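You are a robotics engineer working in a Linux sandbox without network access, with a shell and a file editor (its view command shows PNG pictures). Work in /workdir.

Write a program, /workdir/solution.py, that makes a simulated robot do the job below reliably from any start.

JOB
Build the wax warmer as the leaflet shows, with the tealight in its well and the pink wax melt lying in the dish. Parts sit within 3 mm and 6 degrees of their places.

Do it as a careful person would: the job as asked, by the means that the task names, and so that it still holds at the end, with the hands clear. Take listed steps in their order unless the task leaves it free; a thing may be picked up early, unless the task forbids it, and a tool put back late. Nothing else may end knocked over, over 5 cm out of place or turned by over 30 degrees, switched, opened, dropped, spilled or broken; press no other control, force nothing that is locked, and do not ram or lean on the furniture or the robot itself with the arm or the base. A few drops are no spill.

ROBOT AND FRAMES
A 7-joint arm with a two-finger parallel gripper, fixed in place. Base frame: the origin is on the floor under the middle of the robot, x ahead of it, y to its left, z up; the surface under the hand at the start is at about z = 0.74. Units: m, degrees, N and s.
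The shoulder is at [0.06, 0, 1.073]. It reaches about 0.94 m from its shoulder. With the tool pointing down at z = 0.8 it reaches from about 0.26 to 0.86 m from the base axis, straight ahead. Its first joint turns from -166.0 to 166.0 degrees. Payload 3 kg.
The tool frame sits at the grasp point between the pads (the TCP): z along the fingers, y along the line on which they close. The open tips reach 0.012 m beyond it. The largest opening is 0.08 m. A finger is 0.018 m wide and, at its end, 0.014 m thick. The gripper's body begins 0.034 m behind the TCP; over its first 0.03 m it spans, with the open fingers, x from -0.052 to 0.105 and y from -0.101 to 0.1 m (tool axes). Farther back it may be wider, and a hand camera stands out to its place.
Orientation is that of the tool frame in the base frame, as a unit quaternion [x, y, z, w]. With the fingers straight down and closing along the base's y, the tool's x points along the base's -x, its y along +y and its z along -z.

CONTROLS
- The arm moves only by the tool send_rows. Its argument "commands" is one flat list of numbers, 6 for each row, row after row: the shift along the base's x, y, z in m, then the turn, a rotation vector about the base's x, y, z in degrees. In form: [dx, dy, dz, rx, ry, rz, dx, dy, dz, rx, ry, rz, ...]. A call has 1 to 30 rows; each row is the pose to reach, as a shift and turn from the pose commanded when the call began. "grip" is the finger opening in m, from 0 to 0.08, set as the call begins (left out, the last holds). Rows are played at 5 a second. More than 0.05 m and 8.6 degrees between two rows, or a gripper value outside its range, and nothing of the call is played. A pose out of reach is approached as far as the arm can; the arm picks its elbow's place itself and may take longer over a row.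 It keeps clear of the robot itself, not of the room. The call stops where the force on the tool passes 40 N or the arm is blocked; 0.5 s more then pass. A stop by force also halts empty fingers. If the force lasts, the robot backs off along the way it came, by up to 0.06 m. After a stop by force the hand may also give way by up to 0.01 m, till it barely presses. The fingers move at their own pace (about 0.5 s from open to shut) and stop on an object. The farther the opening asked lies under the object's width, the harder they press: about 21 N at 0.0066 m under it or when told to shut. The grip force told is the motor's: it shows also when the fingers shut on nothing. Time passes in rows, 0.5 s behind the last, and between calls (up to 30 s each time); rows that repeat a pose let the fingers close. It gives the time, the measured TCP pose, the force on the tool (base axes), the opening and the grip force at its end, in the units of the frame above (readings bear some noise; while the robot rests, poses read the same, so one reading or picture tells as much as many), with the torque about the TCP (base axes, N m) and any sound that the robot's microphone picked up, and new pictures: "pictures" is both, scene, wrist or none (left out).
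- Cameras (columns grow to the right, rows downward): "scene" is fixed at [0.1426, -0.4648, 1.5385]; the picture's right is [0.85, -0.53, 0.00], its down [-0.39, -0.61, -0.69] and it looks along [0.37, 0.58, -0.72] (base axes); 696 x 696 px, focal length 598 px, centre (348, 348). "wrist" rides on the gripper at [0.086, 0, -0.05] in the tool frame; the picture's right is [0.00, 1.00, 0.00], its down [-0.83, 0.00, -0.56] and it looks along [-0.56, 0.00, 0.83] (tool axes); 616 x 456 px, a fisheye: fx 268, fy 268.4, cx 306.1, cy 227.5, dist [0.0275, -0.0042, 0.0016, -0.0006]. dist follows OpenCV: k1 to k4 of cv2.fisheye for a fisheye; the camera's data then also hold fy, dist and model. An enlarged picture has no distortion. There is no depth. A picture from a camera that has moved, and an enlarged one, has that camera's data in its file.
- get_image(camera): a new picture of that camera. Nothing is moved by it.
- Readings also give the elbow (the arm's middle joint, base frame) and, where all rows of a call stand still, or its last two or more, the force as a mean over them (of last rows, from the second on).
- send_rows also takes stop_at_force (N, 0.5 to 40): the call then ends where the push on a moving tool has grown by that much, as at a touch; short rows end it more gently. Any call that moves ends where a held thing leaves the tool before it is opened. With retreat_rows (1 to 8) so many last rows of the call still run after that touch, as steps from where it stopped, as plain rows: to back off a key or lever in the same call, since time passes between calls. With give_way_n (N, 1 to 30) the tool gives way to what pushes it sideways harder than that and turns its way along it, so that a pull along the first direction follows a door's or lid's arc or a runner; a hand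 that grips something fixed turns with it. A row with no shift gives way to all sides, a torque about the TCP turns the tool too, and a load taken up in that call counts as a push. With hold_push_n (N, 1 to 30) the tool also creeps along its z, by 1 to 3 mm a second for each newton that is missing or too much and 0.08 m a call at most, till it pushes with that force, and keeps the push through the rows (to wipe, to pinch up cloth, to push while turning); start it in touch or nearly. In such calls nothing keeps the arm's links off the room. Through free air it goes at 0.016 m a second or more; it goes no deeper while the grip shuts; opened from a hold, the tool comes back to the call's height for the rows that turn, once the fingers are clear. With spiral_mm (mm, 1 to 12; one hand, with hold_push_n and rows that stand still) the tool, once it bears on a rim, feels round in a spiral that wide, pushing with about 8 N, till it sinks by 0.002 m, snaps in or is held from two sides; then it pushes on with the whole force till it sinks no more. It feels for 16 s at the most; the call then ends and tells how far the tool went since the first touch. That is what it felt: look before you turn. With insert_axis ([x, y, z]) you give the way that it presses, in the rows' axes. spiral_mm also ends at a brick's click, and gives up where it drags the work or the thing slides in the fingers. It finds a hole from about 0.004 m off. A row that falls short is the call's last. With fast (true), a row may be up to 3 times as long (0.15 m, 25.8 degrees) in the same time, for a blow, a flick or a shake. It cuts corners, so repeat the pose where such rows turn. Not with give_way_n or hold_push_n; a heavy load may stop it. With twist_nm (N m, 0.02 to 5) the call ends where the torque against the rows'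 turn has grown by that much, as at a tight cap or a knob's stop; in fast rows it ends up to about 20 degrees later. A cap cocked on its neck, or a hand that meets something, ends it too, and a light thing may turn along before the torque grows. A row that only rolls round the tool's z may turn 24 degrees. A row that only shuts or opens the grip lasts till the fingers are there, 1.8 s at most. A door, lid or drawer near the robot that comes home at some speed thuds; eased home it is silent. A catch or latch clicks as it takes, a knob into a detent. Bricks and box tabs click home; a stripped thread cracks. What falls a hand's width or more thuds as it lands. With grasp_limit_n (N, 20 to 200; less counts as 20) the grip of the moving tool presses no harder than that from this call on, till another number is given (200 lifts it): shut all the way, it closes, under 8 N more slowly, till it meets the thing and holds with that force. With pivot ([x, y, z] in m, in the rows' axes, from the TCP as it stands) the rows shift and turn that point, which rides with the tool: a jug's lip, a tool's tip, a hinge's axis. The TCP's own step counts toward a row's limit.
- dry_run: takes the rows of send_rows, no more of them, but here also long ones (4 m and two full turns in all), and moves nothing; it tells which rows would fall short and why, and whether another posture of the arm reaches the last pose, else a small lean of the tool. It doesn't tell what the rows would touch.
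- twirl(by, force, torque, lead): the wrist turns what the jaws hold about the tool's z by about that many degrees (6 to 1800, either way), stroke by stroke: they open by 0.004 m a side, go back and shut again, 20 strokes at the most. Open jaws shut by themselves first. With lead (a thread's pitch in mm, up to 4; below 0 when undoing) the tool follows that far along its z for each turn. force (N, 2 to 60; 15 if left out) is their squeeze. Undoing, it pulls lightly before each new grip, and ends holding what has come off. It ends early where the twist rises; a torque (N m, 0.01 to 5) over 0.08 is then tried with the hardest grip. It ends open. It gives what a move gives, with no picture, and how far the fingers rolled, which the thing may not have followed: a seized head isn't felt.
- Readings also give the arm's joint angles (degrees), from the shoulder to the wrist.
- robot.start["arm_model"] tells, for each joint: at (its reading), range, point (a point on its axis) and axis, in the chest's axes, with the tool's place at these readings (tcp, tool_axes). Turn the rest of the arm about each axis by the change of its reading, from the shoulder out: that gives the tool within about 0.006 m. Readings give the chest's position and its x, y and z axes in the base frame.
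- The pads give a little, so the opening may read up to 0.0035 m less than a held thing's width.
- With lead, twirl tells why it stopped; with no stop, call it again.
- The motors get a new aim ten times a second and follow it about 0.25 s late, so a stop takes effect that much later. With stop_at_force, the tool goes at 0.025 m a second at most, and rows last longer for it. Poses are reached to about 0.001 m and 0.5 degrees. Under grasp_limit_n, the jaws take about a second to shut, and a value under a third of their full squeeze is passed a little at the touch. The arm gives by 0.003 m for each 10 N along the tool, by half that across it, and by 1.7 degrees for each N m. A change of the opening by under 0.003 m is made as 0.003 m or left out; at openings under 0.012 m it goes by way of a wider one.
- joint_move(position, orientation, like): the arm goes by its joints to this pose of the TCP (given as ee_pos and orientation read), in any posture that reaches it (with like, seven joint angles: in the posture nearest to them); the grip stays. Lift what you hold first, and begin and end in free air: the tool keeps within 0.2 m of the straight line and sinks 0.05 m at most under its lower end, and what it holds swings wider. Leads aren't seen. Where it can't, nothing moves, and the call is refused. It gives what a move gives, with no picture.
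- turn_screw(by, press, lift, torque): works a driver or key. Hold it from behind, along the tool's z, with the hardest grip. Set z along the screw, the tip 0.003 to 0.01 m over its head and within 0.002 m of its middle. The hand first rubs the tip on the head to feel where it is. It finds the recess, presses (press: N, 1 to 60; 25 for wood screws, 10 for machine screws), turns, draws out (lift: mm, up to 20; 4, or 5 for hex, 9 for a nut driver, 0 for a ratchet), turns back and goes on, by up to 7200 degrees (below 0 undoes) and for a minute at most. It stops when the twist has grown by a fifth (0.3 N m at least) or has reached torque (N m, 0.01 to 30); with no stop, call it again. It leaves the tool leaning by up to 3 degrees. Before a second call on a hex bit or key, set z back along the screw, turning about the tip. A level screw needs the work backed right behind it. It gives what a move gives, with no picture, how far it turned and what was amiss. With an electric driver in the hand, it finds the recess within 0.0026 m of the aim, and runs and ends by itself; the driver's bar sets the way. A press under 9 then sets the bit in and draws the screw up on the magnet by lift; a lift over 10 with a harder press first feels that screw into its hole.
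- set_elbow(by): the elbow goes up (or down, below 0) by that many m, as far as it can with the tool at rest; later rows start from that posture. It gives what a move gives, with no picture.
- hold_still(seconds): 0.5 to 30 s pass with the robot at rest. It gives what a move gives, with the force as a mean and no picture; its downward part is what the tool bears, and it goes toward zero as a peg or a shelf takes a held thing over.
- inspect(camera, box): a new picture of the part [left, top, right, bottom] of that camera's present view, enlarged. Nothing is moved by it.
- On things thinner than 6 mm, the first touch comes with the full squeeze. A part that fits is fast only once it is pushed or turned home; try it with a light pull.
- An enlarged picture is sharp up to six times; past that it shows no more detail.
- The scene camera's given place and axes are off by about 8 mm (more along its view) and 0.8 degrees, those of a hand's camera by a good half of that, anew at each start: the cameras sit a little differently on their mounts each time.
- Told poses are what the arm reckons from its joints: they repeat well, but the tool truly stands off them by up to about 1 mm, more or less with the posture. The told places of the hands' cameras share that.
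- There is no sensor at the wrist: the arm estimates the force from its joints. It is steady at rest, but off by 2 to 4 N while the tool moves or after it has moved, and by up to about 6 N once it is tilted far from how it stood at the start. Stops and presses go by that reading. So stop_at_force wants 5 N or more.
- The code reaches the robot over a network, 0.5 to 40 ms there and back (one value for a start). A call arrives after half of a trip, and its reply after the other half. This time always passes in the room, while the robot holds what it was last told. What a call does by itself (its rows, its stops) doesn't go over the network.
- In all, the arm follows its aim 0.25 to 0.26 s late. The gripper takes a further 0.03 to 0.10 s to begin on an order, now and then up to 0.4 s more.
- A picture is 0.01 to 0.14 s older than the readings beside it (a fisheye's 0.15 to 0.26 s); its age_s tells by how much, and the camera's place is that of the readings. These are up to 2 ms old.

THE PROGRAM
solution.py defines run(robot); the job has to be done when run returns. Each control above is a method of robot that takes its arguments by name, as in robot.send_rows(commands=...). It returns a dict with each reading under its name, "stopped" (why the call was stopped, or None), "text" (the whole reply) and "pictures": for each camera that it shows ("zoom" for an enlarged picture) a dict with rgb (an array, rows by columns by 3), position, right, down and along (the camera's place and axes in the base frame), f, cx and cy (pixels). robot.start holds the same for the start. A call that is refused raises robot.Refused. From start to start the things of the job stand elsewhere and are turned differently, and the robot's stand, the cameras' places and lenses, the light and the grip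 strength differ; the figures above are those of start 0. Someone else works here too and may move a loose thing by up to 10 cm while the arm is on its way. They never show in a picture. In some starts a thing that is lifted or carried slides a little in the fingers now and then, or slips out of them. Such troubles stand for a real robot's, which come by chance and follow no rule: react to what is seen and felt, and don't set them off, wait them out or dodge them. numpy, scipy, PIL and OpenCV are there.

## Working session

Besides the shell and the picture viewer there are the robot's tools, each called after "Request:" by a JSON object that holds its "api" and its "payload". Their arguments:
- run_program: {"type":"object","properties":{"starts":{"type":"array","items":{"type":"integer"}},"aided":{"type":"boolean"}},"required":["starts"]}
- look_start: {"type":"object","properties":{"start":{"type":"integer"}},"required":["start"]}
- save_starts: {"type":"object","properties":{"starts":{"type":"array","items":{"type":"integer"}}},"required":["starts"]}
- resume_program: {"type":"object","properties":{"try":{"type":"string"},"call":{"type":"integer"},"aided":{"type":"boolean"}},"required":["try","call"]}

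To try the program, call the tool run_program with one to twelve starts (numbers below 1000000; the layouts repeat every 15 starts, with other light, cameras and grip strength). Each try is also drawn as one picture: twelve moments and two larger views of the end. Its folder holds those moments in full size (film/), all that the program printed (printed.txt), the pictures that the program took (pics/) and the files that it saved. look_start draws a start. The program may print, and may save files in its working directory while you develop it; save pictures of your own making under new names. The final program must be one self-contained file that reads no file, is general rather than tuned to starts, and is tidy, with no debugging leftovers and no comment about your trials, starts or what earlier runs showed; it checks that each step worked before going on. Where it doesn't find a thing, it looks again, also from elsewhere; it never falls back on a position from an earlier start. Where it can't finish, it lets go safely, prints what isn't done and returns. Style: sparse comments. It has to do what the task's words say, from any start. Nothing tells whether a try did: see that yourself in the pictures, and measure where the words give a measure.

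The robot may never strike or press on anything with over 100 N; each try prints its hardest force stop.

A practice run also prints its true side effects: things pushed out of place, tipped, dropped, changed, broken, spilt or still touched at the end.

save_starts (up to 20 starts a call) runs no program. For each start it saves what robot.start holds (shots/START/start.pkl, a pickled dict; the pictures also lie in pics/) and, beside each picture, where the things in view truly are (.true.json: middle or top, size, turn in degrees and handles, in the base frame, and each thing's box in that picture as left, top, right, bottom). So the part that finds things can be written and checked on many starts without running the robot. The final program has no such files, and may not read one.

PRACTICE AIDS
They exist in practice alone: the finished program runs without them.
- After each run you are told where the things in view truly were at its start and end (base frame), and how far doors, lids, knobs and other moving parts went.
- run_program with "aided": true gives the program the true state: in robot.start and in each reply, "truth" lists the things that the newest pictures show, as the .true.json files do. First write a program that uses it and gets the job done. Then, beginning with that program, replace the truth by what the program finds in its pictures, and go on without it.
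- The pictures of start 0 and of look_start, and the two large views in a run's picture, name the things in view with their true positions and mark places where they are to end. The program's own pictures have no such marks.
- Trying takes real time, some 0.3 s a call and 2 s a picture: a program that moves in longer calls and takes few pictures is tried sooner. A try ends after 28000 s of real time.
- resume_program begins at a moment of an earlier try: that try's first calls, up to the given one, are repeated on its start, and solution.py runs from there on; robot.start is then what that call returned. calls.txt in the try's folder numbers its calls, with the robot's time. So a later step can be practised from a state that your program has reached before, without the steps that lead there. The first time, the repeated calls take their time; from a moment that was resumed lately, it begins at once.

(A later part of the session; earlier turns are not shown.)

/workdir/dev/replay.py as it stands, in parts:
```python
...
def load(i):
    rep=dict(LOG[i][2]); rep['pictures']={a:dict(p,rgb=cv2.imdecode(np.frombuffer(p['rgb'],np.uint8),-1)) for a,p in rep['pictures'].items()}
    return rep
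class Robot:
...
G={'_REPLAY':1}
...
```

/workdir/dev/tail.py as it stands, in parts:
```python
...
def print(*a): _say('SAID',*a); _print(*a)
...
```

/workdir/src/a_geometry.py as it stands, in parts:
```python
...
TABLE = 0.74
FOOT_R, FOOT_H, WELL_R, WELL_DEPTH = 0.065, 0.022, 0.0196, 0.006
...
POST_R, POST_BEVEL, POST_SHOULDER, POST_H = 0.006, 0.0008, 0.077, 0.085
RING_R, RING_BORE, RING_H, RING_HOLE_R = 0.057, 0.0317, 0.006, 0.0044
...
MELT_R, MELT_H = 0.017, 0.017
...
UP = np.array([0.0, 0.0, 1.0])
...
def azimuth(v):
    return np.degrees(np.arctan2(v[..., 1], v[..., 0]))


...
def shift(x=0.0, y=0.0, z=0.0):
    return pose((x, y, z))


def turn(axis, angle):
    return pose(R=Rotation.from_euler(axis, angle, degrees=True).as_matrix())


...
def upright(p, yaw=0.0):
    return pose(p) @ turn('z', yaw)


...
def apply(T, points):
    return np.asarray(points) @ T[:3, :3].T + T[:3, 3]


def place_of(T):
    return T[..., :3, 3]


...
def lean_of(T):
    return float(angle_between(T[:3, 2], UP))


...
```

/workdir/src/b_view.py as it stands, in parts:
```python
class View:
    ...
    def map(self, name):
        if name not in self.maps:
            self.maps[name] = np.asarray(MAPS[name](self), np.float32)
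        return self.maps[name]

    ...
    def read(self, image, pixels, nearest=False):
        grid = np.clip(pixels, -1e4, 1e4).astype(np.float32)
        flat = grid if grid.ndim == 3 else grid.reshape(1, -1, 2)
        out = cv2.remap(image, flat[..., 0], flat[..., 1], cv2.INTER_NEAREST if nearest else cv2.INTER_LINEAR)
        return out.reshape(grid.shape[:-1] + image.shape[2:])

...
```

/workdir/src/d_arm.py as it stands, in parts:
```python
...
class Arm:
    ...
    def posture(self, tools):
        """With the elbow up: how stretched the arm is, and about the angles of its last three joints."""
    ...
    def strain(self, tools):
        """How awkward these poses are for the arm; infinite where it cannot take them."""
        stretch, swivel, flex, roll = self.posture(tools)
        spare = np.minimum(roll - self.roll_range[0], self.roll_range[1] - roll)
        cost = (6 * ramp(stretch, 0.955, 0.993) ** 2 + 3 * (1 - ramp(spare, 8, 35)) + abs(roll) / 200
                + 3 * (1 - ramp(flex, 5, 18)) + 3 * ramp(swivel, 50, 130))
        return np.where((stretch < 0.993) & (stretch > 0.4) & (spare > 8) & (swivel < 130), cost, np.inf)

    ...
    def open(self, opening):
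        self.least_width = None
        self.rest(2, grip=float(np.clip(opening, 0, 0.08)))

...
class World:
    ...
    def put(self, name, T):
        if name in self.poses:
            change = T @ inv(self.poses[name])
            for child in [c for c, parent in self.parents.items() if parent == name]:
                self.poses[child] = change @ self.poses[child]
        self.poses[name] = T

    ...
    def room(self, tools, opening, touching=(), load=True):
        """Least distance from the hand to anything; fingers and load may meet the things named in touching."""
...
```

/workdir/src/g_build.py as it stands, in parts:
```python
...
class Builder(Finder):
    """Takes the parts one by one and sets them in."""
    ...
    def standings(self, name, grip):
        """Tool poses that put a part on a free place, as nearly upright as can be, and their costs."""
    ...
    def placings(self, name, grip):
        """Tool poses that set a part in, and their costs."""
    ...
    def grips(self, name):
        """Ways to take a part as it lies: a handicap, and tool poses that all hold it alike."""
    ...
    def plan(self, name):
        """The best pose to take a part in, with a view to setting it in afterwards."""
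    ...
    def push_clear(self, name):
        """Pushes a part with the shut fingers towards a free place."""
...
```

```bash
cd /workdir && grep -n "" runs/032_start60/trace.txt | sed -n '/DROP on purpose/,$p' | awk '/pick post2/{c++} c>=2' | head -70 | cut -c1-220
```

```text
223:pick post2
224:  #158 t258 rows2 {'grip': 0.027} [626.8 126.9 915.9] F [1.5 1.2 0.1] w27.1 
225:  #159 t260 rows8  [626.6 159.8 869.1] F [1.1 1.8 0.6] w27.1 
226:    fit213 @160 fit post zoom q1.00 e1.00 n186 [626.8 167.7 778. ] lean 90.0 yaw -91 d[-0.1  0.  -0.2] ERR[-0.3  0.2 -0. ] tilt90
227:  #161 t263 rows8  [627.  160.3 806.8] F [0.7 1.2 2.3] w27.1 
228:    fit214 @162 fit post zoom q1.00 e1.00 n186 [626.7 167.5 777.6] lean 90.0 yaw -91 d[-0.1 -0.2 -0.3] ERR[-0.4  0.  -0.3] tilt90
229:  #163 t265 rows3  [627.  160.3 806.9] F [0.8 1.3 2.3] w27.1 
230:  #164 t266 rows4 {'stop_at_force': 7.0} [626.8 160.3 788.2] F [ 2.2  1.8 -0.2] w27.1 
231:  #165 t268 rows5 {'grip': 0.0, 'grasp_limit_n': 40} [626.8 160.3 788.3] F [2.3 1.9 0. ] w11.0 
232:  #166 t270 rows8  [626.7 160.2 813.8] F [ 1.6  0.4 -3.6] w11.0 
233:put_down
234:touch_down
235:  #167 t274 rows17  [428.9 271.7 796.7] F [-0.2  0.6 -1.6] w11.0 
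236:  #168 t276 rows6 {'stop_at_force': 7.0} [429.  271.4 761.6] F [ 1.6  1.2 -1.3] w11.0 
237:  #169 t278 rows9 {'stop_at_force': 7.0} [429.  271.6 756.3] F [2.2 1.  1.3] w11.0 stopped in row 7: force
238:  #170 t279 rows2 {'grip': 0.027} [429.  271.6 756.3] F [2.3 1.5 0.9] w27.1 
239:  #171 t281 rows7  [428.9 271.4 796.6] F [1.5 1.5 0.1] w27.1 
240:find post2
241:examine post2
242:  #172 t283 rows8  [398.8 255.  885.5] F [1.  3.5 0.5] w27.1 
243:  #174 t287 rows18  [399.2 255.  885.4] F [2.  1.4 1.1] w27.1 
244:    joint fit215 0.97 [435.3 275.4 744.4] lean 89.4 yaw -140 brass post ERR[ 0.7 -0.2 -1.1] tilt90
245:    joint fit217 0.98 [435.3 275.5 744.4] lean 89.4 yaw -140 brass post ERR[ 0.7 -0.2 -1.1] tilt90
246:    joint fit219 0.56 [363.4 233.1 744.8] lean 89.8 yaw -59 brass post ERR[ 2.   0.6 -1.1] tilt90
247:    joint fit221 0.98 [435.3 275.5 744.4] lean 89.4 yaw -58 brass post ERR[ 0.7 -0.2 -1.1] tilt90
248:  #176 t289 rows3  [398.7 254.2 886.4] F [2.1 1.4 0.5] w27.1 
249:  #178 t294 rows18  [398.6 254.7 885.7] F [1.6 0.2 0.4] w27.1 
250:    joint fit223 1.00 [435.1 275.3 745.3] lean 89.6 yaw -149 brass post ERR[ 0.4 -0.2 -0.4] tilt90
251:    joint fit225 1.00 [435.1 275.3 745.3] lean 89.6 yaw -149 brass post ERR[ 0.4 -0.2 -0.4] tilt90
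252:    joint fit227 0.59 [363.1 233.1 745.8] lean 90.1 yaw -60 brass post ERR[ 1.8  0.6 -0.3] tilt90
253:    joint fit229 1.00 [435.1 275.3 745.3] lean 89.6 yaw -59 brass post ERR[ 0.4 -0.2 -0.4] tilt90
254:    examined True [435.1 275.3 746. ] lean 90.0 yaw -150
255:pick post2
256:  #180 t295 rows2 {'grip': 0.027} [398.6 254.7 885.7] F [1.6 0.2 0.5] w27.1 
257:  #181 t299 rows8  [382.8 246.  836. ] F [0.2 0.3 0.5] w27.1 
258:    fit231 @182 fit post zoom q1.00 e1.00 n188 [435.  275.3 745.8] lean 90.0 yaw -150 d[-0.   0.  -0.2] ERR[ 0.4 -0.1 -0.2] tilt90
259:  #183 t303 rows8  [383.4 245.6 773.8] F [ 0.  -0.2  1.4] w27.1 
260:    fit232 @184 fit post zoom q1.00 e1.00 n185 [435.5 275.5 745.5] lean 90.0 yaw -150 d[ 0.4  0.1 -0.2] ERR[ 0.8 -0.  -0.5] tilt90
261:  #185 t304 rows3  [383.3 245.6 773.9] F [ 0.2 -0.2  1.6] w27.1 
262:  #186 t305 rows4 {'stop_at_force': 7.0} [383.5 245.6 756.2] F [ 1.4  0.3 -0.8] w27.1 
263:  #187 t307 rows5 {'grip': 0.0, 'grasp_limit_n': 40} [383.5 245.6 756.3] F [ 1.1  0.4 -0.4] w11.0 
264:  #188 t309 rows8  [383.4 245.5 781.5] F [ 0.3  0.6 -2.6] w11.0 
265:put_down
266:touch_down
267:  #189 t310 rows3  [384.1 245.9 796.2] F [ 2.4  1.4 -1. ] w11.0 
268:  #190 t312 rows6 {'stop_at_force': 7.0} [384.5 245.7 761.5] F [ 2.4  1.9 -0.5] w11.0 
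269:  #191 t314 rows9 {'stop_at_force': 7.0} [384.  245.3 756.5] F [ 0.9  1.6 -0.7] w11.0 stopped in row 7: force
270:  #192 t316 rows2 {'grip': 0.027} [384.  245.3 756.5] F [ 1.1  1.4 -0.8] w27.1 
271:  #193 t317 rows7  [383.8 245.5 797.1] F [ 1.2  0.6 -0.8] w27.1 
272:find post2
273:examine post2
274:  #194 t320 rows8  [399.  254.9 885.6] F [ 2.6  1.8 -1.2] w27.1 
275:  #196 t324 rows18  [399.5 254.8 885.4] F [ 2.2 -1.1  0.9] w27.1 
276:    joint fit233 0.96 [435.8 274.7 745.3] lean 89.2 yaw -155 brass post ERR[-0.1 -0.2 -0. ] tilt90
277:    joint fit235 0.96 [435.9 274.7 745.3] lean 89.1 yaw -155 brass post ERR[-0.1 -0.2 -0. ] tilt90
278:    joint fit237 0.96 [435.9 274.7 745.3] lean 89.1 yaw -59 brass post ERR[-0.1 -0.2 -0. ] tilt90
279:    joint fit239 0.60 [363.2 233.7 746.2] lean 90.1 yaw -61 brass post ERR[1.3 0.5 0.2] tilt90
280:  #198 t326 rows3  [399.5 254.8 885.4] F [ 2.3 -0.9  1. ] w27.1 
281:  #200 t330 rows18  [399.  254.5 886. ] F [ 1.8  1.1 -0.7] w27.1 
282:    joint fit241 1.00 [435.7 274.8 746. ] lean 89.4 yaw -150 brass post ERR[-0.3 -0.1  0.4] tilt90
283:    joint fit243 1.00 [435.7 274.8 746. ] lean 89.4 yaw -150 brass post ERR[-0.3 -0.1  0.4] tilt90
284:    joint fit245 1.00 [435.7 274.8 746. ] lean 89.4 yaw -59 brass post ERR[-0.3 -0.1  0.4] tilt90
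285:    joint fit247 0.50 [363.1 233.8 746.7] lean 90.3 yaw -61 brass post ERR[1.1 0.6 0.5] tilt90
286:    examined True [435.7 274.8 746. ] lean 90.0 yaw -150
287:pick post2
288:  #202 t332 rows2 {'grip': 0.027} [399.  254.5 885.9] F [ 1.8  1.2 -0.7] w27.1 
289:  #203 t336 rows8  [383.8 246.1 835.9] F [2.9 1.1 0. ] w27.1 
290:    fit249 @204 fit post zoom q1.00 e1.00 n188 [435.9 274.9 745.7] lean 90.0 yaw -151 d[ 0.3  0.1 -0.3] ERR[-0.1  0.  -0.2] tilt90
291:  #205 t339 rows8  [383.5 246.4 774.6] F [3.  1.2 1.6] w27.1 
292:    fit250 @206 fit post zoom q1.00 e1.00 n185 [436.2 275.  745.5] lean 90.0 yaw -152 d[ 0.3  0.2 -0.2] ERR[ 0.2  0.2 -0.5] tilt90
```

```bash
cd /workdir && cat dev/replay.py dev/state.py; sed -n 120,170p dev/tail.py; ls runs/032_start63 | head -20
```

```text
# replay.py RUN [-c]: plays the logged replies to the run's source (or the current solution.py)
import sys,glob,pickle
import numpy as np, cv2
run_dir=glob.glob(f'/workdir/runs/{sys.argv[1]}')[0]
LOG,_=pickle.load(open(run_dir+'/log.pkl','rb'))
class Stop(BaseException): pass
def load(i):
    rep=dict(LOG[i][2]); rep['pictures']={a:dict(p,rgb=cv2.imdecode(np.frombuffer(p['rgb'],np.uint8),-1)) for a,p in rep['pictures'].items()}
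    return rep
class Robot:
    class Refused(Exception): pass
    def __init__(s): s.i=0; s.start=load(0)
    def __getattr__(s,n):
        def g(**k):
            s.i+=1
            if s.i>=len(LOG) or LOG[s.i][0]!=n or s.i==globals().get('UNTIL'): print('DIVERGED at',s.i,n,file=sys.stderr); raise Stop
            return load(s.i)
        return g
G={'_REPLAY':1}
exec(compile(open('/workdir/solution.py').read() if '-c' in sys.argv else open(run_dir+'/source.txt').read(),'solution','exec'),G)
if __name__=='__main__':
    try: G['run'](Robot())
    except Stop: pass
# state.py RUN call done_count  -> patches solution.py so that it can be resumed there
import re
exec(open('/workdir/dev/lib.py').read())
run,call,nd=sys.argv[1],int(sys.argv[2]),int(sys.argv[3])
LOG,F=load_run(run); tr=open(f'/workdir/runs/{run}/trace.txt').read()
m=re.search(r'offset \[(.*?)\] mount \[(.*?)\] \[(.*?)\]',tr); v=[[float(x) for x in g.split()] for g in m.groups()]
m=re.findall(r'leaflet \[(.*?)\] lean \S+ yaw (\S+)',tr)[0]; leaf=upright(np.array([float(x) for x in m[0].split()])/1e3,float(m[1]))
poses={}
for f in F:
    if f['call']<=call and f['q']>.6 and f['who'] in('fit','calibrate') and f['name'] in('foot','holder','tealight','ring','dish','melt'): poses[f['name']]=f['T']
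T={}
for n,k,c in LOG[:call+1]:
    t=c.get('truth') or []
    for x in (t['things'] if isinstance(t,dict) else t): T[x['name']]=x
H=dict(foot=.022,tealight=.016,ring=.006,dish=.029,melt=.017,holder=.022)
for a,k in NAMES.items():
    if k in H and k not in('foot','holder') and a in T: poses[k]=upright(np.array(T[a]['centre'])-UP*H[k]/2)
poses['foot']=upright(np.r_[poses['foot'][:2,3],TABLE],yaw_of(poses['foot']))
poses['rest']=upright(T['ring rest']['centre'][:2]+[TABLE],T['ring rest']['yaw'])
P=apply(poses['foot'],hole_places(FOOT_H-HOLE_DEPTH)); P=P[np.argsort(-norm(P[:,:2],axis=1))]
for i in range(3): poses[f'post{i+1}']=upright(P[i]) if i+1<nd else poses['holder']@pose(slot_places()[i]) if i+1>nd else upright([*P[i][:2],TABLE])
s0=LOG[0][2]; sc=s0['pictures']['scene']; eye,al=np.array(sc['position']),np.array(sc['along'])
S=dict(offset=v[0],mount=v[1],rot=v[2],colour=tuple(float(x) for x in F[-1]['colour']),leaflet=leaf.tolist(),poses={k:x.tolist() for k,x in poses.items()},done=ORDER[:nd],lost=ORDER[nd],
       arm_model=s0['arm_model'],chest=list(s0['chest position']),middle=(eye+al*(TABLE-eye[2])/al[2]).tolist())
s=open('/workdir/solution.py').read(); open('/workdir/solution.py','w').write(s.replace('\n#STATE\n','\n_STATE=%r\n'%S,1))
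print({k:(np.array(x)[:3,3]*1e3).round() for k,x in S['poses'].items()})
    Builder.calibrate=_cal; _ts=Builder.take_stock; Builder.take_stock=lambda s,v,n: v and _ts(s,v,n)
    _rec0=_Rec.__init__
    def _rec(s,r):
        st=dict(r.hold_still(seconds=.5)); st['pictures']={c:r.get_image(camera=c)['pictures'][c] for c in('scene','wrist')}; st['arm_model']=_STATE['arm_model']; st['chest position']=_STATE['chest']
        class R:
            start=st
            def __getattr__(q,n): return getattr(r,n)
        _rec0(s,R())
    _Rec.__init__=_rec
_build0=Builder.build
def _build(s):
    try: _build0(s)
    except Trouble: raise
    except Exception: _say('CRASH',_tb.format_exc()[-900:]); raise
Builder.build=_build
_run=run
def run(robot):
    t0=_time.process_time()
    try: _run(_Rec(robot))
    except Trouble as e: print('Trouble',e)
    except SystemExit: pass
    except Exception: print(_tb.format_exc()[-600:])
    finally:
        _say('cpu %.0f calls %d'%(_time.process_time()-t0,len(_LOG)))
        if '_REPLAY' in globals(): _print('\n'.join(_TRACE))
        else: _pk.dump((_LOG,_FITS),open('log.pkl','wb')); open('source.txt','w').write(_SOURCE); open('trace.txt','w').write('\n'.join(_TRACE)+'\n')
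calls.txt
film
film.png
log.pkl
pics
printed.txt
solution.py
source.txt
trace.txt
```

View /workdir/runs/032_start63/film.png

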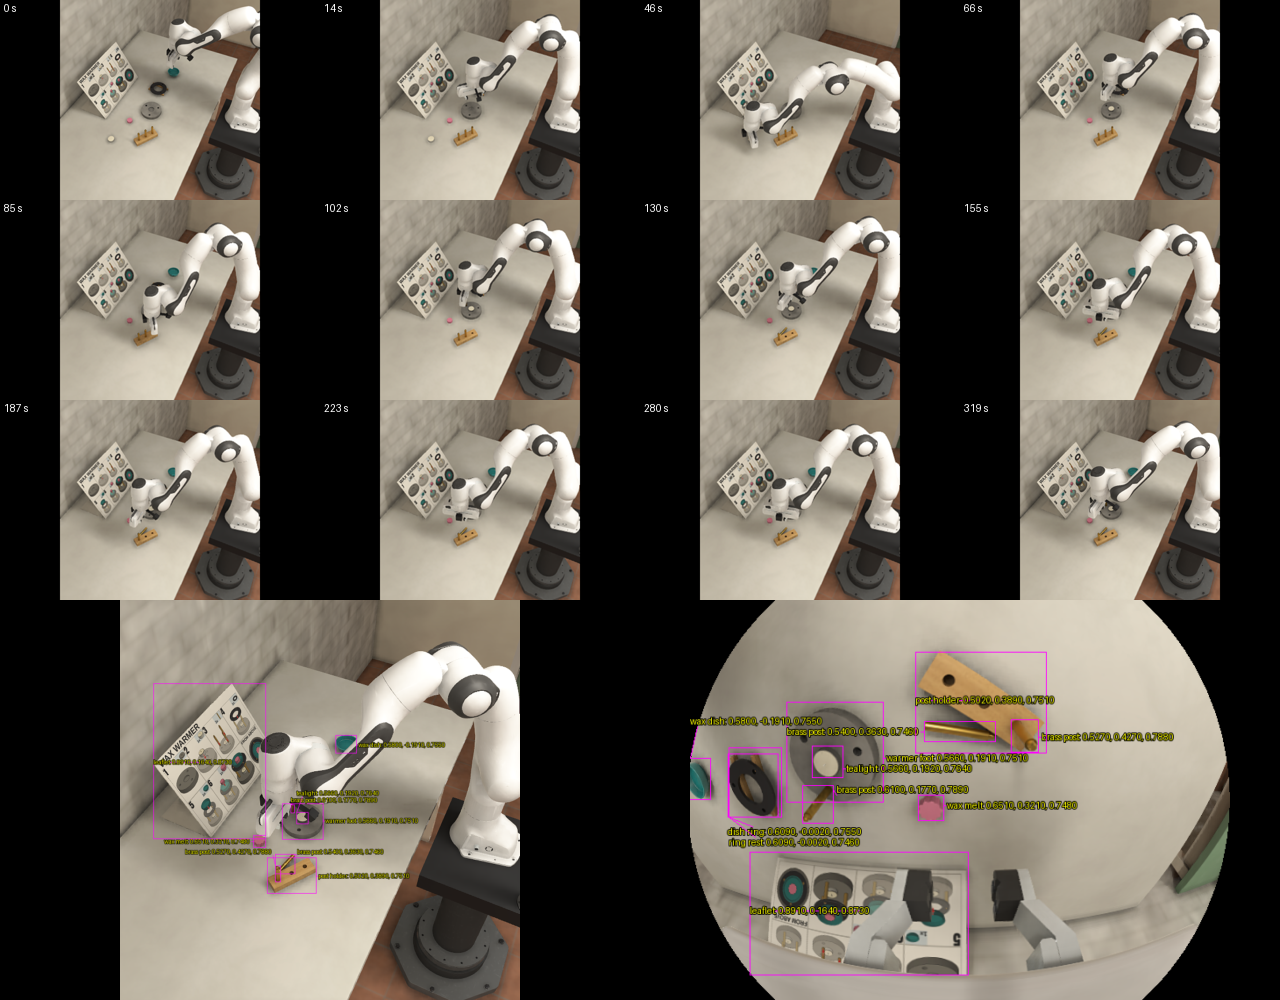

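```bash
cd /workdir && cat > dev/grab.py <<'P'
# grab.py RUN method nth out.pkl : replays and saves the builder's state at the nth call of a method
import sys,pickle
args=sys.argv[1:]; sys.argv=[sys.argv[0],args[0]]
src=open('/workdir/dev/replay.py').read().replace("if __name__=='__main__':","if 0:")
exec(src)
B=G['Builder']; f=getattr(B,args[1]); n=[0]
def g(s,*a,**k):
    n[0]+=1
    if n[0]==int(args[2]):
        st=dict(poses=s.world.poses,parents=s.world.parents,leaflet=s.world.leaflet,done=s.done,holes=s.holes,table_places=s.table_places,failed=s.failed,aim=s.arm.aim,opening=s.arm.opening,start=load(0),args=a,held=s.world.held)
        pickle.dump(st,open(args[3],'wb')); print('saved',a,file=sys.stderr); raise Stop
    return f(s,*a,**k)
setattr(B,args[1],g); G['_print']=lambda *a:None
try: G['run'](Robot())
except Stop: pass
P
cat > dev/mk.py <<'P'
import pickle,numpy as np
exec(''.join(open('/workdir/src/'+f).read() for f in sorted(__import__('os').listdir('/workdir/src'))))
np.set_printoptions(precision=3,suppress=True,linewidth=200)
def mk(path):
    st=pickle.load(open(path,'rb'))
    class R:
        start=st['start']
        class Refused(Exception): pass
    b=Builder(R()); w=b.world
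    w.poses,w.parents,w.leaflet,w.held=st['poses'],st['parents'],st['leaflet'],st['held']
    b.done,b.holes,b.table_places,b.failed=st['done'],st['holes'],st['table_places'],st['failed']
    b.arm.aim=b.arm.tool=st['aim']; b.arm.opening=st['opening']
    return b
P
(python3 dev/grab.py 032_start63 make_room 1 /tmp/s63.pkl & python3 dev/grab.py 032_start60 pick 7 /tmp/s60.pkl; wait)
cat > /tmp/why.py <<'P'
import sys
exec(open('/workdir/dev/mk.py').read())
b=mk(sys.argv[1]); name='post2'; T=b.world.poses[name]; print(place_of(T),azimuth(T[:3,2]),b.arm.roll_range)
for h,p in b.grips(name):
    st=b.arm.posture(p); g=inv(p[0])@T
    tools,c=b.placings(name,g)
    print('h%.2f'%h,'along %.3f'%apply(inv(T),place_of(p[0]))[2],'toolz',p[0][:3,2],'post',np.array(st).ravel().round(2),'strain',b.arm.strain(p),'room %.4f'%b.world.room(p,0.027,[name,'table',None],False)[0],'place %.1f'%c.min())
P
python3 /tmp/why.py /tmp/s63.pkl | awk 'NR==1||/along 0.0(60|08|25)/'; python3 /tmp/why.py /tmp/s60.pkl | awk 'NR==1||/along 0.0(60|70)/'
```

```text
DIVERGED at 34 send_rows
DIVERGED at 34 send_rows
Traceback (most recent call last):
  File "/tmp/why.py", line 3, in <module>
    b=mk(sys.argv[1]); name='post2'; T=b.world.poses[name]; print(place_of(T),azimuth(T[:3,2]),b.arm.roll_range)
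  File "<string>", line 5, in mk
FileNotFoundError: [Errno 2] No such file or directory: '/tmp/s63.pkl'
Traceback (most recent call last):
  File "/tmp/why.py", line 3, in <module>
    b=mk(sys.argv[1]); name='post2'; T=b.world.poses[name]; print(place_of(T),azimuth(T[:3,2]),b.arm.roll_range)
  File "<string>", line 5, in mk
FileNotFoundError: [Errno 2] No such file or directory: '/tmp/s60.pkl'
```

```bash
cd /workdir && sed -i "s/^B=G\['Builder'\]; /G['_DROPS'].clear(); B=G['Builder']; /" dev/grab.py && (python3 dev/grab.py 032_start63 make_room 1 /tmp/s63.pkl & python3 dev/grab.py 032_start60 pick 8 /tmp/s60.pkl; wait)
python3 /tmp/why.py /tmp/s63.pkl | awk 'NR==1||/along 0.0(60|08|25)/'; python3 /tmp/why.py /tmp/s60.pkl | awk 'NR==1||/along 0.0(60|70)/'
```

```text
[0.532 0.32  0.746] 80.15293344241141 [-209.0, 119.0]
h0.00 along 0.060 toolz [-0.058 -0.337 -0.94 ] post [   0.82   15.39   54.33 -208.23] strain [inf] room -0.0142 place 2.4
h0.00 along 0.060 toolz [ 0.058  0.337 -0.94 ] post [  0.71  55.71  15.54 -86.25] strain [1.213] room -0.0142 place 45.8
h0.17 along 0.060 toolz [-0.03  -0.171 -0.985] post [   0.78    9.94   41.16 -212.9 ] strain [inf] room -0.0138 place 6.4
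h0.17 along 0.060 toolz [ 0.03   0.171 -0.985] post [  0.72  20.75  18.93 -60.61] strain [0.303] room -0.0144 place 45.1
h0.33 along 0.060 toolz [ 0.  0. -1.] post [   0.75    0.     28.68 -221.97] strain [inf] room -0.0142 place 45.1
h0.33 along 0.060 toolz [ 0.  0. -1.] post [  0.75   0.    28.68 -41.97] strain [0.21] room -0.0142 place 45.1
h0.75 along 0.060 toolz [ 0.072  0.416 -0.906] post [ 0.71 73.51 16.61 82.58] strain [1.614] room -0.0140 place 45.6
h0.75 along 0.060 toolz [-0.072 -0.416 -0.906] post [  0.85  17.35  61.03 -26.81] strain [0.134] room -0.0143 place 45.8
h0.97 along 0.060 toolz [ 0.105  0.607 -0.788] post [ 0.72 98.61 24.91 49.97] strain [2.073] room -0.0143 place 46.2
h0.97 along 0.060 toolz [-0.105 -0.607 -0.788] post [  0.9   21.44  78.78 -25.08] strain [0.125] room -0.0143 place 4.7
h1.08 along 0.060 toolz [ 0.121  0.697 -0.707] post [  0.72 106.49  31.3   37.89] strain [2.308] room -0.0144 place 47.8
h1.08 along 0.060 toolz [-0.121 -0.697 -0.707] post [  0.93  23.5   88.67 -25.2 ] strain [0.126] room -0.0144 place 1.9
h1.40 along 0.025 toolz [-0.058 -0.337 -0.94 ] post [   0.79   16.99   50.58 -208.56] strain [inf] room -0.0037 place 45.8
h1.40 along 0.025 toolz [ 0.058  0.337 -0.94 ] post [  0.69  62.01  15.14 -91.71] strain [1.568] room -0.0039 place 46.0
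h1.57 along 0.025 toolz [-0.03  -0.171 -0.985] post [   0.75   11.19   37.76 -213.85] strain [inf] room -0.0037 place 45.1
h1.57 along 0.025 toolz [ 0.03   0.171 -0.985] post [  0.69  24.27  16.84 -65.96] strain [0.596] room -0.0038 place 45.2
h1.73 along 0.025 toolz [ 0.  0. -1.] post [   0.71    0.     25.65 -224.25] strain [inf] room -0.0037 place 45.1
h1.73 along 0.025 toolz [ 0.  0. -1.] post [  0.71   0.    25.65 -44.25] strain [0.221] room -0.0037 place 45.1
h2.15 along 0.025 toolz [ 0.072  0.416 -0.906] post [ 0.69 77.99 17.02 76.26] strain [1.657] room -0.0038 place 45.8
h2.15 along 0.025 toolz [-0.072 -0.416 -0.906] post [  0.81  18.99  57.07 -26.91] strain [0.135] room -0.0044 place 45.6
h2.37 along 0.025 toolz [ 0.105  0.607 -0.788] post [ 0.7  99.39 26.4  44.98] strain [2.077] room -0.0038 place 46.4
h2.37 along 0.025 toolz [-0.105 -0.607 -0.788] post [  0.86  22.99  74.05 -24.59] strain [0.123] room -0.0067 place 46.2
h2.48 along 0.025 toolz [ 0.121  0.697 -0.707] post [  0.7  106.29  33.11  34.38] strain [2.283] room -0.0037 place 48.1
h2.48 along 0.025 toolz [-0.121 -0.697 -0.707] post [  0.89  24.88  83.27 -24.28] strain [0.121] room -0.0104 place 47.8
h2.08 along 0.008 toolz [-0.058 -0.337 -0.94 ] post [   0.77   17.84   48.88 -208.72] strain [inf] room -0.0034 place 45.8
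h2.08 along 0.008 toolz [ 0.058  0.337 -0.94 ] post [  0.67  64.81  15.08 -94.39] strain [1.7] room -0.0022 place 46.0
h2.25 along 0.008 toolz [-0.03  -0.171 -0.985] post [   0.73   11.87   36.2  -214.32] strain [inf] room -0.0027 place 45.1
h2.25 along 0.008 toolz [ 0.03   0.171 -0.985] post [  0.68  26.16  15.96 -68.73] strain [0.815] room -0.0003 place 45.4
h2.41 along 0.008 toolz [ 0.  0. -1.] post [  0.7    0.    24.27 134.57] strain [inf] room -0.0023 place 45.5
h2.41 along 0.008 toolz [ 0.  0. -1.] post [  0.7    0.    24.27 -45.43] strain [0.227] room -0.0023 place 45.2
h2.83 along 0.008 toolz [ 0.072  0.416 -0.906] post [ 0.68 79.67 17.3  73.14] strain [1.639] room 0.0009 place 45.9
h2.83 along 0.008 toolz [-0.072 -0.416 -0.906] post [  0.79  19.87  55.28 -26.97] strain [0.135] room -0.0035 place 45.7
h3.05 along 0.008 toolz [ 0.105  0.607 -0.788] post [ 0.69 99.53 27.13 42.81] strain [2.072] room 0.0002 place 46.7
h3.05 along 0.008 toolz [-0.105 -0.607 -0.788] post [  0.85  23.82  71.98 -24.4 ] strain [0.122] room -0.0035 place 46.2
h3.16 along 0.008 toolz [ 0.121  0.697 -0.707] post [  0.68 105.97  33.98  32.85] strain [2.263] room -0.0007 place 48.8
h3.16 along 0.008 toolz [-0.121 -0.697 -0.707] post [  0.88  25.65  80.98 -23.92] strain [0.12] room -0.0104 place 47.8
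[0.435 0.275 0.746] -149.5442059149737 [-209.0, 119.0]
h0.00 along 0.060 toolz [ 0.295  0.173 -0.94 ] post [  0.54 168.23   7.86 118.31] strain [inf] room 0.0198 place 0.2
h0.00 along 0.060 toolz [-0.295 -0.173 -0.94 ] post [   0.56    3.6    36.24 -177.05] strain [1.224] room 0.0198 place 46.8
h0.17 along 0.060 toolz [ 0.15   0.088 -0.985] post [  0.43 173.99  10.38  10.71] strain [inf] room 0.0333 place 3.7
h0.17 along 0.060 toolz [-0.15  -0.088 -0.985] post [   0.51    3.17   21.57 -176.33] strain [1.14] room 0.0333 place 46.2
h0.33 along 0.060 toolz [ 0.  0. -1.] post [0.47 0.   5.9  6.68] strain [2.827] room 0.0377 place 45.8
h0.33 along 0.060 toolz [ 0.  0. -1.] post [   0.47    0.      5.9  -173.32] strain [3.66] room 0.0377 place 45.4
h0.75 along 0.060 toolz [-0.364 -0.214 -0.906] post [ 0.59  3.68 43.25  2.73] strain [0.014] room 0.0232 place 45.1
h0.75 along 0.060 toolz [ 0.364  0.214 -0.906] post [  0.56 167.15   8.67 -10.34] strain [inf] room 0.0243 place 45.2
h0.97 along 0.060 toolz [-0.531 -0.312 -0.788] post [ 0.66  3.8  60.68  2.39] strain [0.012] room 0.0081 place 45.7
h0.97 along 0.060 toolz [ 0.531  0.312 -0.788] post [  0.5  170.49  27.26  -2.9 ] strain [inf] room 0.0192 place 4.7
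h1.08 along 0.060 toolz [-0.61  -0.358 -0.707] post [ 0.7   3.86 69.69  2.29] strain [0.011] room 0.0056 place 47.3
h1.08 along 0.060 toolz [ 0.61   0.358 -0.707] post [  0.47 170.83  38.07  -1.58] strain [inf] room 0.0116 place 2.0
h0.40 along 0.070 toolz [ 0.295  0.173 -0.94 ] post [   0.55  172.78    6.   -224.56] strain [inf] room 0.0198 place 0.1
h0.40 along 0.070 toolz [-0.295 -0.173 -0.94 ] post [   0.55    3.78   35.25 -177.08] strain [1.228] room 0.0198 place 46.8
h0.57 along 0.070 toolz [ 0.15   0.088 -0.985] post [  0.42 174.65  11.54  11.64] strain [inf] room 0.0333 place 1.3
h0.57 along 0.070 toolz [-0.15  -0.088 -0.985] post [   0.5     3.42   20.57 -176.38] strain [1.146] room 0.0326 place 46.1
h0.73 along 0.070 toolz [ 0.  0. -1.] post [0.46 0.   4.83 6.84] strain [3.034] room 0.0377 place 45.6
h0.73 along 0.070 toolz [ 0.  0. -1.] post [   0.46    0.      4.83 -173.16] strain [3.866] room 0.0377 place 45.2
h1.15 along 0.070 toolz [-0.364 -0.214 -0.906] post [ 0.57  3.85 42.25  2.71] strain [0.014] room 0.0232 place 45.1
h1.15 along 0.070 toolz [ 0.364  0.214 -0.906] post [  0.55 167.35   9.6   -9.04] strain [inf] room 0.0258 place 45.1
h1.37 along 0.070 toolz [-0.531 -0.312 -0.788] post [ 0.64  3.93 59.62  2.36] strain [0.012] room 0.0081 place 45.7
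h1.37 along 0.070 toolz [ 0.531  0.312 -0.788] post [  0.49 170.44  28.25  -2.65] strain [inf] room 0.0201 place 2.3
h1.48 along 0.070 toolz [-0.61  -0.358 -0.707] post [ 0.68  3.97 68.57  2.25] strain [0.011] room -0.0004 place 47.4
h1.48 along 0.070 toolz [ 0.61   0.358 -0.707] post [  0.46 170.68  39.1   -1.37] strain [inf] room 0.0116 place 1.2saved ('post2',)
saved ('post2',)
```

```bash
cd /workdir && cat > dev/mc.py <<'P'
# Monte Carlo: lying posts near holder / foot; can they be gripped or pushed?
import sys
exec(open('/workdir/dev/mk.py').read())
from multiprocessing import Pool
class Done(Exception): pass
def boxd(P,p,hx,hy):
    q=abs(apply(inv(P),p)[...,:2])-[hx,hy]; return norm(np.maximum(q,0),axis=-1)+np.minimum(q.max(-1),0)
def true_gap(w,T):
    p=apply(T,np.linspace(0.002,POST_H-0.002,18)[:,None]*UP); d=[boxd(w.poses['holder'],p,.07,.0225).min()]
    for n,r in dict(foot=FOOT_R,melt=MELT_R,dish=.036,ring=RING_R).items(): d.append(norm(p[:,:2]-w.poses[n][:2,3],axis=1).min()-r)
    return min(d)-POST_R
def one(seed):
    rng=np.random.default_rng(seed); b=mk(['/tmp/s63.pkl','/tmp/s60.pkl'][seed%2]); w=b.world; b.failed=[]
    h=w.poses['holder']; w.put('holder',h@turn('z',rng.uniform(-40,40)))
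    while True:
        t=rng.uniform(0,1); m=place_of(h)*(1-t)+place_of(w.poses['foot'])*t+rng.normal(0,.06,3); m[2]=TABLE+POST_R
        T=upright(m,rng.uniform(0,360))@turn('y',90)@shift(z=-POST_H/2); g=true_gap(w,T)
        if g>0.0005 and (g<.004 or rng.random()<.15): break
    w.poses['post2']=T
    try:
        p=b.plan('post2'); tools,c=b.standings('post2',inv(p)@T); T2=tools[c.argmin()]@inv(p)@T
        if lean_of(T2)<10: return 'stand',g,seed
        w.poses['post2']=T2; p=b.plan('post2'); tools,c=b.standings('post2',inv(p)@T2)
        return ('lay+stand' if lean_of(tools[c.argmin()]@inv(p)@T2)<10 else 'LAY+LAY'),g,seed
    except Hemmed:
        def stop(*a,**k): raise Done
        b.arm.shut=stop
        try: b.push_clear('post2')
        except Done: return 'push',g,seed
        except Trouble: return 'STUCK',g,seed
if __name__=='__main__':
    with Pool(int(__import__('os').cpu_count())) as P: R=P.map(one,range(int(sys.argv[1])))
    from collections import Counter
    print(Counter(r[0] for r in R)); print([(r[0],r[2]) for r in R if r[0].isupper()])
P
nproc; export OMP_NUM_THREADS=1 OPENBLAS_NUM_THREADS=1; time python3 dev/mc.py 120
```

```text
2
Counter({'stand': 48, 'LAY+LAY': 28, 'push': 23, 'lay+stand': 20, 'STUCK': 1})
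[('LAY+LAY', 2), ('LAY+LAY', 4), ('LAY+LAY', 7), ('LAY+LAY', 12), ('LAY+LAY', 21), ('LAY+LAY', 25), ('LAY+LAY', 34), ('LAY+LAY', 38), ('LAY+LAY', 44), ('LAY+LAY', 49), ('LAY+LAY', 52), ('LAY+LAY', 54), ('LAY+LAY', 57), ('LAY+LAY', 58), ('LAY+LAY', 66), ('LAY+LAY', 67), ('LAY+LAY', 69), ('LAY+LAY', 74), ('LAY+LAY', 78), ('LAY+LAY', 79), ('LAY+LAY', 86), ('LAY+LAY', 93), ('STUCK', 95), ('LAY+LAY', 96), ('LAY+LAY', 99), ('LAY+LAY', 101), ('LAY+LAY', 104), ('LAY+LAY', 116), ('LAY+LAY', 117)]
real	1m5.907s
user	2m6.173s
sys	0m0.682s
```

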